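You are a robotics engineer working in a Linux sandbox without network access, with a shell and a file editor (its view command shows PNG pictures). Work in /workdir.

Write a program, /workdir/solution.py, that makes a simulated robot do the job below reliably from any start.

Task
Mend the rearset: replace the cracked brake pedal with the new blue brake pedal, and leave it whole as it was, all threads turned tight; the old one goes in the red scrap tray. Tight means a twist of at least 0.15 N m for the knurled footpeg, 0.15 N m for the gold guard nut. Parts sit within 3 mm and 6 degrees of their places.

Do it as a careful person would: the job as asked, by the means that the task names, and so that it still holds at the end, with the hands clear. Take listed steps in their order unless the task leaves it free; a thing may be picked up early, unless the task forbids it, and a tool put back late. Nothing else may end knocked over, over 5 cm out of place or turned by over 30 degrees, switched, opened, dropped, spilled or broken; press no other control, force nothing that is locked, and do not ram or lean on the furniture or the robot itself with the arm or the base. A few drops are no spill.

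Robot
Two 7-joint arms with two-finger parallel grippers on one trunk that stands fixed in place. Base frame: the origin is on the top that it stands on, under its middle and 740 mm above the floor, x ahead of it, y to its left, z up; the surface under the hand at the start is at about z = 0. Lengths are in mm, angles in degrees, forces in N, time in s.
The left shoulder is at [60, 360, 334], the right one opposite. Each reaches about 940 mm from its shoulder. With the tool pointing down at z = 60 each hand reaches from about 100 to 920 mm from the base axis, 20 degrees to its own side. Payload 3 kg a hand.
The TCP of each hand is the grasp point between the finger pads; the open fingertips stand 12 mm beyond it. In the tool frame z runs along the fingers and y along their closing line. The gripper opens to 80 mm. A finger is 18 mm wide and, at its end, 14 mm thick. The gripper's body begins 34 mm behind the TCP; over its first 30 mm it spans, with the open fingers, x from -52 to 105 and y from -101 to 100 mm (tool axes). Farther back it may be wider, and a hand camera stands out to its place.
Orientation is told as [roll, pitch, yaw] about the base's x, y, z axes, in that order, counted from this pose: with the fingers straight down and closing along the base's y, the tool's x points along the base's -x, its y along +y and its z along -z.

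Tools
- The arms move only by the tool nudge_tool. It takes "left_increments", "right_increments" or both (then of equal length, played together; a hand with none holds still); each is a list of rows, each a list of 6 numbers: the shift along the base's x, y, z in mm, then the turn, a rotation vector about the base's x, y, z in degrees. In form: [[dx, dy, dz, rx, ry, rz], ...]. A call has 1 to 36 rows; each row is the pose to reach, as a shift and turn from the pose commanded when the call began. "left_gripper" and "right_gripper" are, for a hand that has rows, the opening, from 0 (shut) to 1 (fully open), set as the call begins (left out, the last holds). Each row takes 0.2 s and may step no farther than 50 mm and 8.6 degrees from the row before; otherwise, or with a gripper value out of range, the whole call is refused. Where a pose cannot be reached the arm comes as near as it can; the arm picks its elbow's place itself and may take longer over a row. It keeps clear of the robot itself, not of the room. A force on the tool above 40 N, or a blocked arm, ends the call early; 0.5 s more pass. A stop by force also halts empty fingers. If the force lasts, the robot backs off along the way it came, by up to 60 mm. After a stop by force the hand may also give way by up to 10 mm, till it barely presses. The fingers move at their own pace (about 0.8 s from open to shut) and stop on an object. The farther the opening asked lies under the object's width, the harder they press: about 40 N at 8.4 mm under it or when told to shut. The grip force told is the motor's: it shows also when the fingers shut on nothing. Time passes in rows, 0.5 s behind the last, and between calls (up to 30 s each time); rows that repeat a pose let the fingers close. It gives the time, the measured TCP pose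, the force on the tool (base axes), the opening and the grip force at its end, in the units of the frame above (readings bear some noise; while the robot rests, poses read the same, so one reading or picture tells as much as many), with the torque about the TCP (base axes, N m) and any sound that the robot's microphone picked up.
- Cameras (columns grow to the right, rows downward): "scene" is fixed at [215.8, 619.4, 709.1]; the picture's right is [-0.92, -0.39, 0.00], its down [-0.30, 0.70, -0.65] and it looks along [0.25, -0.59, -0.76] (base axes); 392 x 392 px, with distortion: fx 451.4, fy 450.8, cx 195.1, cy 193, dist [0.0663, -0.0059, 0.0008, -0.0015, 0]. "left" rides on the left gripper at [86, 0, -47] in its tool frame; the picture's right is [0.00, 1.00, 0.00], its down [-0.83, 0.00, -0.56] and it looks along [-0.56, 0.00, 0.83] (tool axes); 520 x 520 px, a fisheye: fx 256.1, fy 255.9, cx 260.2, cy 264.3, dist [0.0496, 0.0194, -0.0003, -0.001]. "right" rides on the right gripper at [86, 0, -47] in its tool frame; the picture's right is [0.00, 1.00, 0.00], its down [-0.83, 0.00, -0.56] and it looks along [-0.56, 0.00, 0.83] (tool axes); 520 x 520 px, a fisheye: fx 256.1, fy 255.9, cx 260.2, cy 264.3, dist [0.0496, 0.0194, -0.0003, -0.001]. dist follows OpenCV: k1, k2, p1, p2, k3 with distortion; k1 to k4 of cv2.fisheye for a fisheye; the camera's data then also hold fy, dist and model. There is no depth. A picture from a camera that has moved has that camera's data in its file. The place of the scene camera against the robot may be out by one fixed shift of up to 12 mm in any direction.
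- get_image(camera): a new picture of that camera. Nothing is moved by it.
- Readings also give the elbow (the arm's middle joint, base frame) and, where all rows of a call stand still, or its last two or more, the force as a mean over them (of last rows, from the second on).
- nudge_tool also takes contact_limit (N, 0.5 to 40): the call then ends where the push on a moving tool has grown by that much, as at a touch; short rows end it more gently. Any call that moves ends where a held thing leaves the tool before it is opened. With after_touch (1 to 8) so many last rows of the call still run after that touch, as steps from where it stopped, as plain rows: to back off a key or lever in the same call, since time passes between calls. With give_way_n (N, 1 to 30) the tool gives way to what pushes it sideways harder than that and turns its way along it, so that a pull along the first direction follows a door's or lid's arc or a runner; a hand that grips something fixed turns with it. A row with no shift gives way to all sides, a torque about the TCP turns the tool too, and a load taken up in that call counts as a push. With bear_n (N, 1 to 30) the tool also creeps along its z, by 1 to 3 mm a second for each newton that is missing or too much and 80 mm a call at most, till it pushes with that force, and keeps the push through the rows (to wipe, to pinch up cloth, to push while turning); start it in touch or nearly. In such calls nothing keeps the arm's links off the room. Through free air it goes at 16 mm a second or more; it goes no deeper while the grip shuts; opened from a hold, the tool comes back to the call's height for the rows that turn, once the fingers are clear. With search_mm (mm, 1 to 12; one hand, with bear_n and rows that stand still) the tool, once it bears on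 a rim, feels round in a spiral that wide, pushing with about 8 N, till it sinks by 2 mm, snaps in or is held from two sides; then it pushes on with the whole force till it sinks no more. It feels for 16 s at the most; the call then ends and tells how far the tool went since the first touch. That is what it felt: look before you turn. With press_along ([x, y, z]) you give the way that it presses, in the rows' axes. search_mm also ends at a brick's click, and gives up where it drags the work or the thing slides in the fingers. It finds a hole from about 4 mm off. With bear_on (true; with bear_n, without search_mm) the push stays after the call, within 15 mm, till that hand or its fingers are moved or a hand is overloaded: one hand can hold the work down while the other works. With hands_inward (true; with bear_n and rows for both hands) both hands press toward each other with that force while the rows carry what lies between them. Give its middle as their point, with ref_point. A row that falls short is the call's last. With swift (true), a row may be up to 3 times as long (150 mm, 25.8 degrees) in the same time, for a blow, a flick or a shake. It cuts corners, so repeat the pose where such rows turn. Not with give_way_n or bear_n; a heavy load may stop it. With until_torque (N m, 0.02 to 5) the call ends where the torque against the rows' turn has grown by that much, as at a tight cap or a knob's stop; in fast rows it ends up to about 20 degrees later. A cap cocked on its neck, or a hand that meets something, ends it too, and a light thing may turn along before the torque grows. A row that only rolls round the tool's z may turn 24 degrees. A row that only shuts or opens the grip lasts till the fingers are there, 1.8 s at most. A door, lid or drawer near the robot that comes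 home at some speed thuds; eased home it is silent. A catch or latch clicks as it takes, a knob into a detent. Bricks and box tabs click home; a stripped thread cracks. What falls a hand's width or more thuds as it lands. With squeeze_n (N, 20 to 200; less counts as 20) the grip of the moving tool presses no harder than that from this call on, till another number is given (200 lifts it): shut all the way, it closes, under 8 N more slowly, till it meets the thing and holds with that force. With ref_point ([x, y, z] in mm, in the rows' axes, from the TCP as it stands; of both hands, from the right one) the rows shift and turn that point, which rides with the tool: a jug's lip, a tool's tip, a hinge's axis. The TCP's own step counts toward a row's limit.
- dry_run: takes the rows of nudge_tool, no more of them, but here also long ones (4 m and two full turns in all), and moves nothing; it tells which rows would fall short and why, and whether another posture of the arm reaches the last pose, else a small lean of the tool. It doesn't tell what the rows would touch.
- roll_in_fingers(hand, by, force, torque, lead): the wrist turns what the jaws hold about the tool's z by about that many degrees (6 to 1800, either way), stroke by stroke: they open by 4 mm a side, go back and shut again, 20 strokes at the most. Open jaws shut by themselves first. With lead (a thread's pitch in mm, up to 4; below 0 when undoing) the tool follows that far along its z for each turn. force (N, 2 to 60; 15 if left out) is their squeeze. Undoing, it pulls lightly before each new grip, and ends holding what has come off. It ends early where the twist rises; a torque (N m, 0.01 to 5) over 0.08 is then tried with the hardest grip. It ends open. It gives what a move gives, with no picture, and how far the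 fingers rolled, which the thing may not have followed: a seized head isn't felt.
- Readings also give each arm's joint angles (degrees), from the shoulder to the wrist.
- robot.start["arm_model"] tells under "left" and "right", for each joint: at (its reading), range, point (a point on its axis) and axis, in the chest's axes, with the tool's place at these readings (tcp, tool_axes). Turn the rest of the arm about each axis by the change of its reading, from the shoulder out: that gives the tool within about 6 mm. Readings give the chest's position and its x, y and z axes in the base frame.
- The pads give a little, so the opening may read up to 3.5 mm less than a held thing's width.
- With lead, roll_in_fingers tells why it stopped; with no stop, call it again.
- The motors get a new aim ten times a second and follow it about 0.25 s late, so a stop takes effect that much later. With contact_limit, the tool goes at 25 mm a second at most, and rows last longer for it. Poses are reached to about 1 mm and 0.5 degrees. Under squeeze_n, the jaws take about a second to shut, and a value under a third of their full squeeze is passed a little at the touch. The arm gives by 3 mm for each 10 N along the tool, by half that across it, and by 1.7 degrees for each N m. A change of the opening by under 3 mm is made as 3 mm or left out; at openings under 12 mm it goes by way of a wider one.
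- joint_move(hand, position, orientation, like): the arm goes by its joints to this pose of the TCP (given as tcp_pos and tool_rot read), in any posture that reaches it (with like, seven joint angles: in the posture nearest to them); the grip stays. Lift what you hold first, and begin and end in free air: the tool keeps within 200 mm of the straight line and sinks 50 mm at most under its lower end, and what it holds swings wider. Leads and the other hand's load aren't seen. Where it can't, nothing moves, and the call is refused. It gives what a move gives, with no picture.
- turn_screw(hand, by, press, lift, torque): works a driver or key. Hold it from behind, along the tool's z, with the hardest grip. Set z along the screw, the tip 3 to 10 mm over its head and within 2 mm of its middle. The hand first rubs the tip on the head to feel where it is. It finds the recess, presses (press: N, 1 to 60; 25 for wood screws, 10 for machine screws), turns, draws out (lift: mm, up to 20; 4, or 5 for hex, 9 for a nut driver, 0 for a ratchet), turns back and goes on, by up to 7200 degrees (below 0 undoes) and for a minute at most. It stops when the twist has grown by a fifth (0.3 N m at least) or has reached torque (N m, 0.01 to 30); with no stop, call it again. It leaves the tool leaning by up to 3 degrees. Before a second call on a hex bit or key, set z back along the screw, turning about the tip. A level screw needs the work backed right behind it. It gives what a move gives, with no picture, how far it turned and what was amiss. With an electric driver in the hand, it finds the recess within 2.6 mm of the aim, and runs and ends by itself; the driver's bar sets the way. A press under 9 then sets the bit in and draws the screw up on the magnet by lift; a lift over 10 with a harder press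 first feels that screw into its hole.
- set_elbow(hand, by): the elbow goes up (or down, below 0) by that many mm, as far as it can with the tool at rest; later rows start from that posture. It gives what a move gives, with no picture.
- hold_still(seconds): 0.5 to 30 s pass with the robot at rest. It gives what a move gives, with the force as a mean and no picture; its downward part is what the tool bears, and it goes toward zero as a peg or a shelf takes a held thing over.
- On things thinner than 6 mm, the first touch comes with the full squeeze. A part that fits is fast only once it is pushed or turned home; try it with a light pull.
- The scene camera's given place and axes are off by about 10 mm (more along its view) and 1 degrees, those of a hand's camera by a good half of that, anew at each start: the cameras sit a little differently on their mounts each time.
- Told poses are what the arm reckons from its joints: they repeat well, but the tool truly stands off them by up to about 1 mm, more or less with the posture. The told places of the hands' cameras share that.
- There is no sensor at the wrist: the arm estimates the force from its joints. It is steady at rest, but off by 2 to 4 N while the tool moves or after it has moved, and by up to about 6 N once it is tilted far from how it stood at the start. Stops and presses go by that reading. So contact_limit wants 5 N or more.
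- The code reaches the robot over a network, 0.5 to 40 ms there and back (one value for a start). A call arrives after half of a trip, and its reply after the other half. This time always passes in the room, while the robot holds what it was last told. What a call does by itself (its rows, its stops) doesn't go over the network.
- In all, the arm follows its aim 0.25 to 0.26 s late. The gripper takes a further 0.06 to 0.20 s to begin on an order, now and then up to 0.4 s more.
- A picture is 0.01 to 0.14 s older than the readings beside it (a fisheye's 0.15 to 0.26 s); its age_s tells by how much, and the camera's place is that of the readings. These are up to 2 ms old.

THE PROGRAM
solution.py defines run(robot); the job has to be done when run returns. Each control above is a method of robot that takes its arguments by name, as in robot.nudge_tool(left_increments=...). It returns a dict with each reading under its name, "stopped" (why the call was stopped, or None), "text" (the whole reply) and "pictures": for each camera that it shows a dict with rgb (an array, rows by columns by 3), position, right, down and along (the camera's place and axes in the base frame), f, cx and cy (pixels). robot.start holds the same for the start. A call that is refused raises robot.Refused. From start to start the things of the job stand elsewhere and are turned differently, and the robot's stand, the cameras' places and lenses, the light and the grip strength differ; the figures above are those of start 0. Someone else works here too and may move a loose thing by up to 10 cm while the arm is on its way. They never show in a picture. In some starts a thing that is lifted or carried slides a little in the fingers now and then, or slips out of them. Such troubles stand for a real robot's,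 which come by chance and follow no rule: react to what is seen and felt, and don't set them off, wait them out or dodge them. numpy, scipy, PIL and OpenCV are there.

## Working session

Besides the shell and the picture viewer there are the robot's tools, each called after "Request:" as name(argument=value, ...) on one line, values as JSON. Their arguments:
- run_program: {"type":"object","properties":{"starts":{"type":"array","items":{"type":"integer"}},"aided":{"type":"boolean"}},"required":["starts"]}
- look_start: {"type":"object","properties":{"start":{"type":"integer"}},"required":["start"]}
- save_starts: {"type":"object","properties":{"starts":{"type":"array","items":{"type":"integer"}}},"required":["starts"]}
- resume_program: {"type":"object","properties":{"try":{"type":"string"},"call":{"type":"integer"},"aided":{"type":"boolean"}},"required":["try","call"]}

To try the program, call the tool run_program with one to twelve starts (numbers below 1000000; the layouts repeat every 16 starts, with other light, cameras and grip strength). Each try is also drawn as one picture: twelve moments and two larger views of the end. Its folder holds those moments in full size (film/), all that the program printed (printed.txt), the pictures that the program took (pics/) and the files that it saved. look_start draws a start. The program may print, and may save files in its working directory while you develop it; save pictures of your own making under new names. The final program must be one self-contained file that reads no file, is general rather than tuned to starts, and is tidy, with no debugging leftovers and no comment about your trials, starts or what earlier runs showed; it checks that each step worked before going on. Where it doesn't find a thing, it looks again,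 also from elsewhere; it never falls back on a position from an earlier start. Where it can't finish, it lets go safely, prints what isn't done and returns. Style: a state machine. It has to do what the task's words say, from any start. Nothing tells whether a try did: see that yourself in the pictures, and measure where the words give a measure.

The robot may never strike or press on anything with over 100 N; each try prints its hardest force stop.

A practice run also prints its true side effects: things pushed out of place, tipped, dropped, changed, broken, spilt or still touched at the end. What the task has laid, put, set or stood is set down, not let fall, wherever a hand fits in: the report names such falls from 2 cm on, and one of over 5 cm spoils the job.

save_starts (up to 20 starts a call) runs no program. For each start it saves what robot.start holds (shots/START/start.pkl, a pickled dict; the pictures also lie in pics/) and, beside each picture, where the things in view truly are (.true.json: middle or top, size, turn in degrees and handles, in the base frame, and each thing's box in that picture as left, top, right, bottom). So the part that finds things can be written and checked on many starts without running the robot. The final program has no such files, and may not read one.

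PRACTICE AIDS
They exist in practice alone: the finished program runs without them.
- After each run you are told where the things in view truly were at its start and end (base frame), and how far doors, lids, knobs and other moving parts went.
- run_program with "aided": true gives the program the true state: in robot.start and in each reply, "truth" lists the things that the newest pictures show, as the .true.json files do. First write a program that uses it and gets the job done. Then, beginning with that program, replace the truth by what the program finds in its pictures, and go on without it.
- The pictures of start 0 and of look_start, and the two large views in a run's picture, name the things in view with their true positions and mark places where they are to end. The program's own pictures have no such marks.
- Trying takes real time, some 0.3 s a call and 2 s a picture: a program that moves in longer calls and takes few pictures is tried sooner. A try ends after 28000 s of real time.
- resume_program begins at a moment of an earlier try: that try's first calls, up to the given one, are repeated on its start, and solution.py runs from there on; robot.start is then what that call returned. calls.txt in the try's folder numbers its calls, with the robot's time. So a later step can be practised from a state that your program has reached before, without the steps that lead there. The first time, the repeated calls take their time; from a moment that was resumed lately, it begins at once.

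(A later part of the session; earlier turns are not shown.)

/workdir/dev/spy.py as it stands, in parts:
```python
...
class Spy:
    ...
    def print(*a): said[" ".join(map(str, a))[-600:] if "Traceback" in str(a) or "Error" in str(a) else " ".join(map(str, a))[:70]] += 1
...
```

View /workdir/runs/069_start185/film.png

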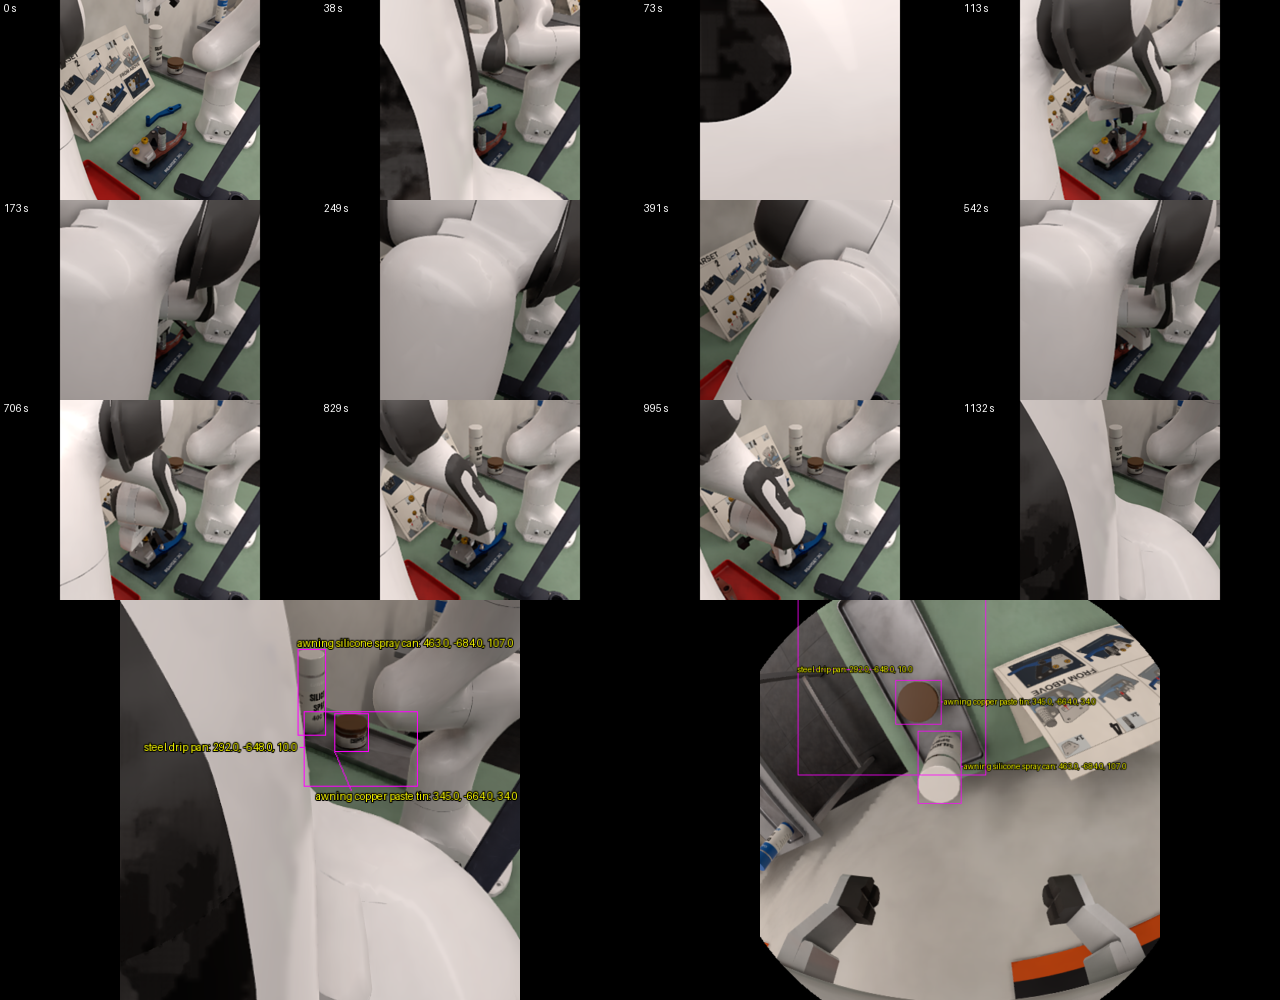

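View /workdir/runs/069_start190/film.png

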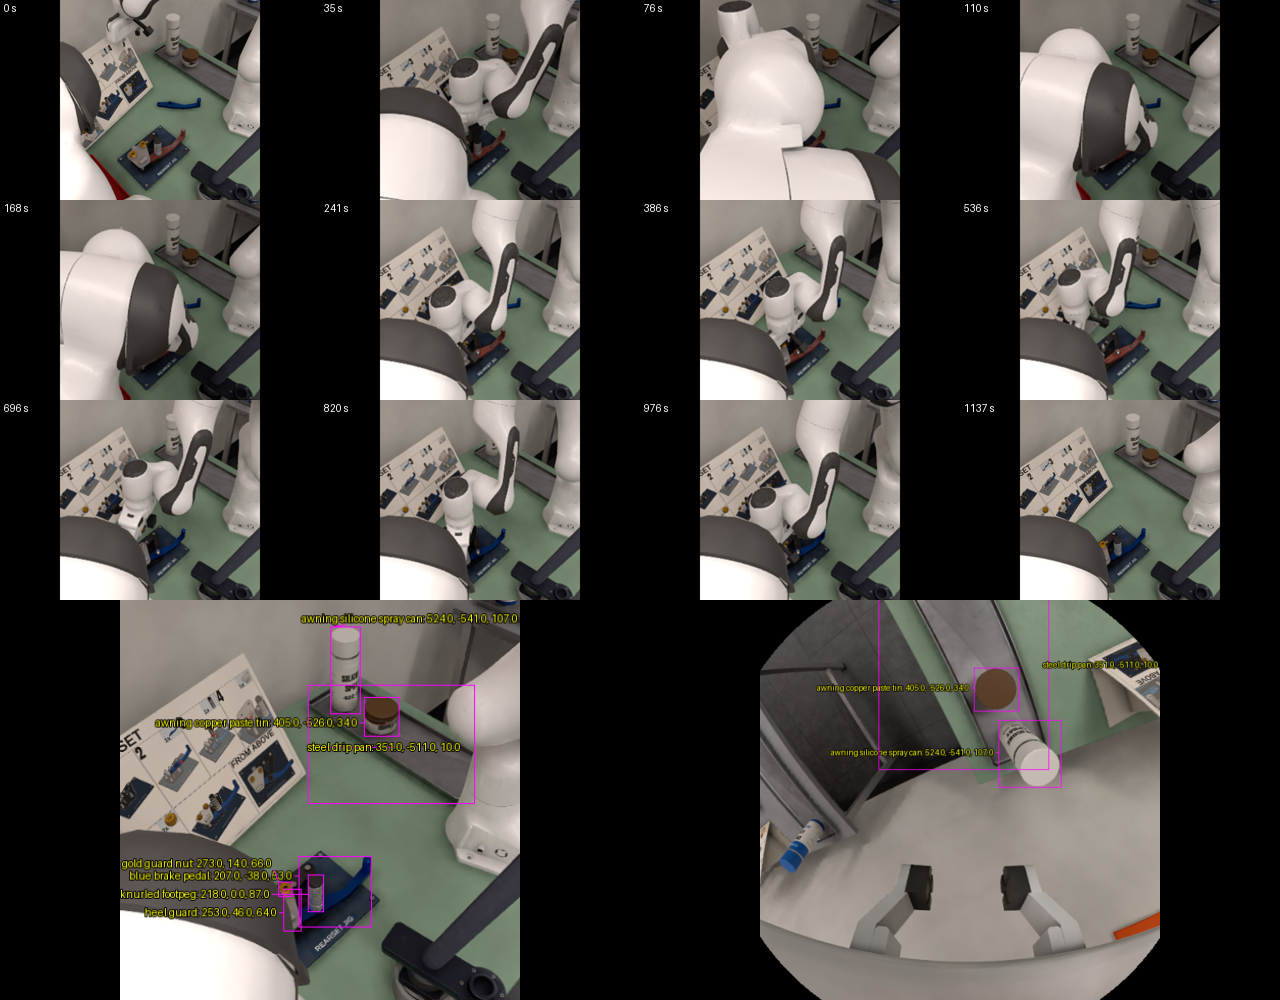

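```bash
cd /workdir; for s in 185 190; do echo == $s; cat runs/069_start$s/printed.txt; ls runs/069_start$s/pics | grep png | wc -l; cmp solution.py runs/069_start$s/solution.py && echo same; done
python3 - <<'E'
import glob, numpy as np, cv2, os
for s in (185,190):
    fs=sorted(glob.glob(f'/workdir/runs/069_start{s}/pics/*.png'))
    sc=[]
    for i,f in enumerate(fs):
        im=cv2.imread(f); h=cv2.cvtColor(im,cv2.COLOR_BGR2HSV)
        red=(((h[...,0]<6)|(h[...,0]>174))&(h[...,1]>150)&(h[...,2]>50)).sum()
        sc.append((i,os.path.basename(f),int(red)))
    big=[x for x in sc if x[2]>2500]
    print(s,len(fs),big)
    pick=big[-6:]
    ims=[]
    for i,n,r in pick:
        im=cv2.resize(cv2.imread(fs[i]),(520,520)); cv2.putText(im,f'{s} {n}',(5,20),0,0.6,(0,255,255),2); ims.append(im)
    while len(ims)<6: ims.append(np.zeros((520,520,3),np.uint8))
    cv2.imwrite(f'/tmp/tray_{s}.png',np.vstack([np.hstack(ims[:3]),np.hstack(ims[3:])]))
E
```

```text
== 185
32
same
== 190
30
same
185 32 [(2, '000_scene.png', 4516), (3, '012_right.png', 17381), (4, '018_right.png', 20731), (5, '024_right.png', 14030), (6, '029_right.png', 29524), (7, '033_right.png', 28519), (8, '037_right.png', 19106), (9, '040_right.png', 35508), (10, '057_left.png', 16330), (11, '063_left.png', 5467), (12, '069_left.png', 14528), (13, '074_left.png', 15987), (14, '078_left.png', 14426), (15, '082_left.png', 17970), (16, '085_left.png', 17840), (17, '147_left.png', 18152), (18, '223_left.png', 15434), (20, '313_left.png', 3137), (21, '317_left.png', 24312), (22, '336_left.png', 13524), (25, '366_left.png', 5651), (29, '460_left.png', 17467), (30, '510_left.png', 14784)]
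190 30 [(0, '000_left.png', 3901), (3, '012_right.png', 12265), (4, '018_right.png', 18361), (5, '024_right.png', 11982), (7, '033_right.png', 20870), (8, '037_right.png', 15982), (9, '040_right.png', 20160), (10, '053_left.png', 11699), (12, '065_left.png', 14593), (13, '070_left.png', 15986), (14, '074_left.png', 11509), (15, '078_left.png', 20989), (16, '081_left.png', 16175), (18, '220_right.png', 28078), (19, '296_right.png', 2823), (20, '317_right.png', 13337), (21, '321_right.png', 24043), (22, '340_right.png', 21369), (25, '378_right.png', 12480), (27, '449_right.png', 26893), (29, '536_right.png', 11308)]
```

View /tmp/tray_185.png

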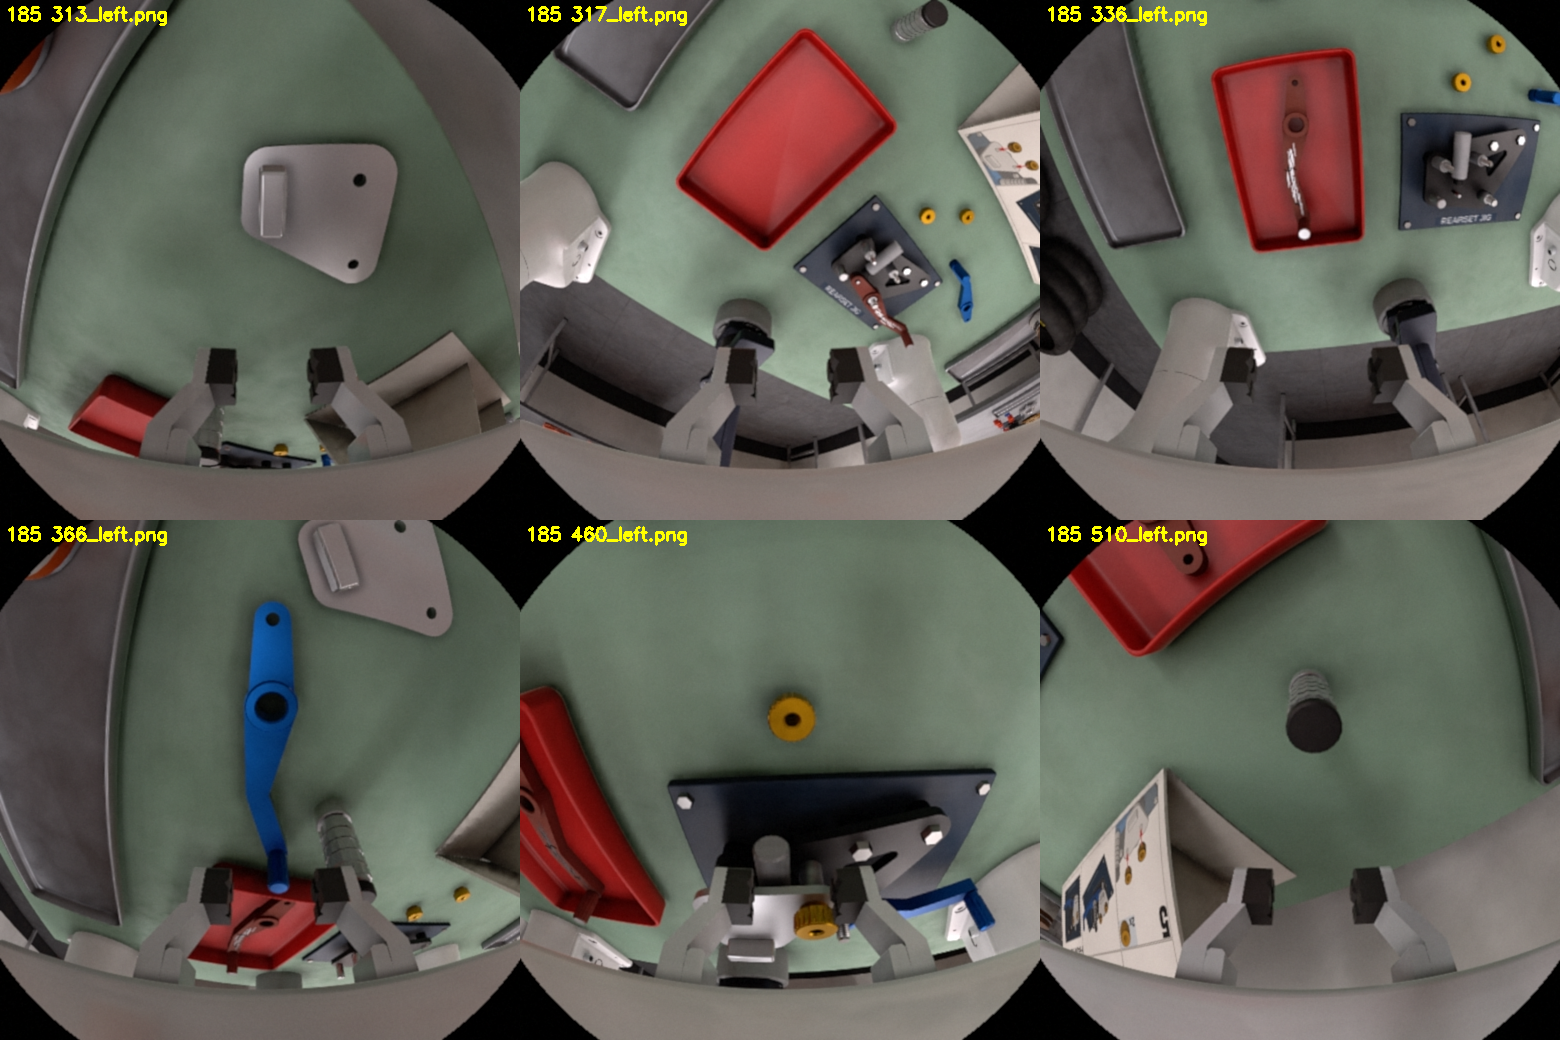

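View /tmp/tray_190.png

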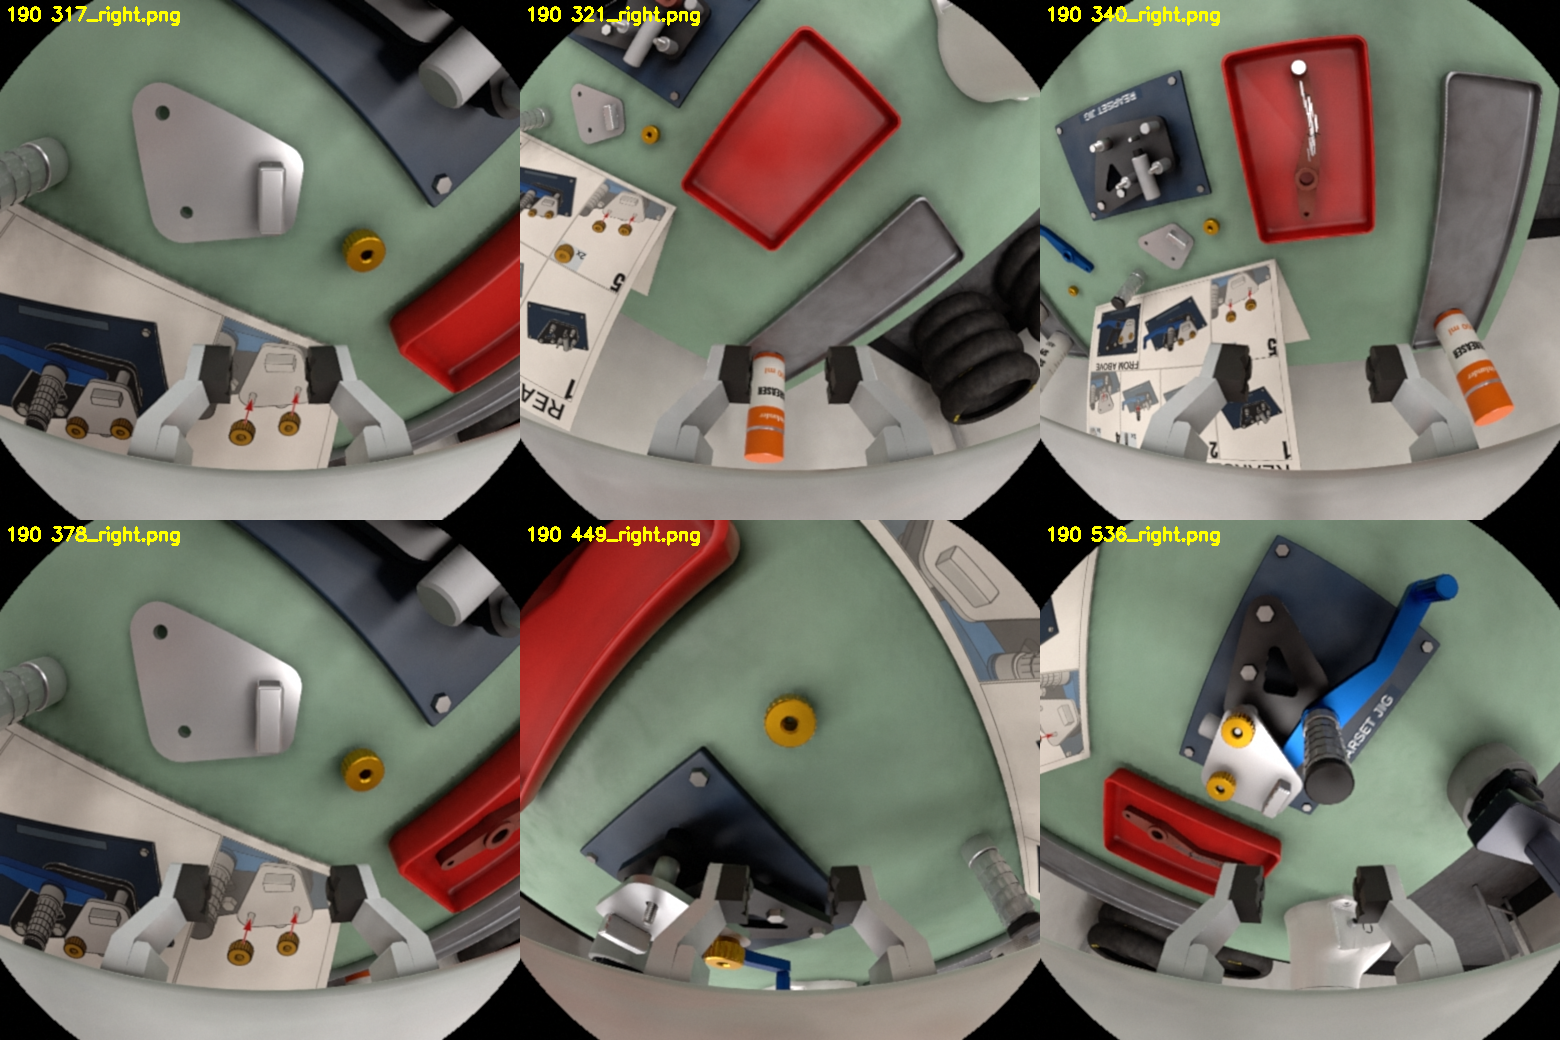

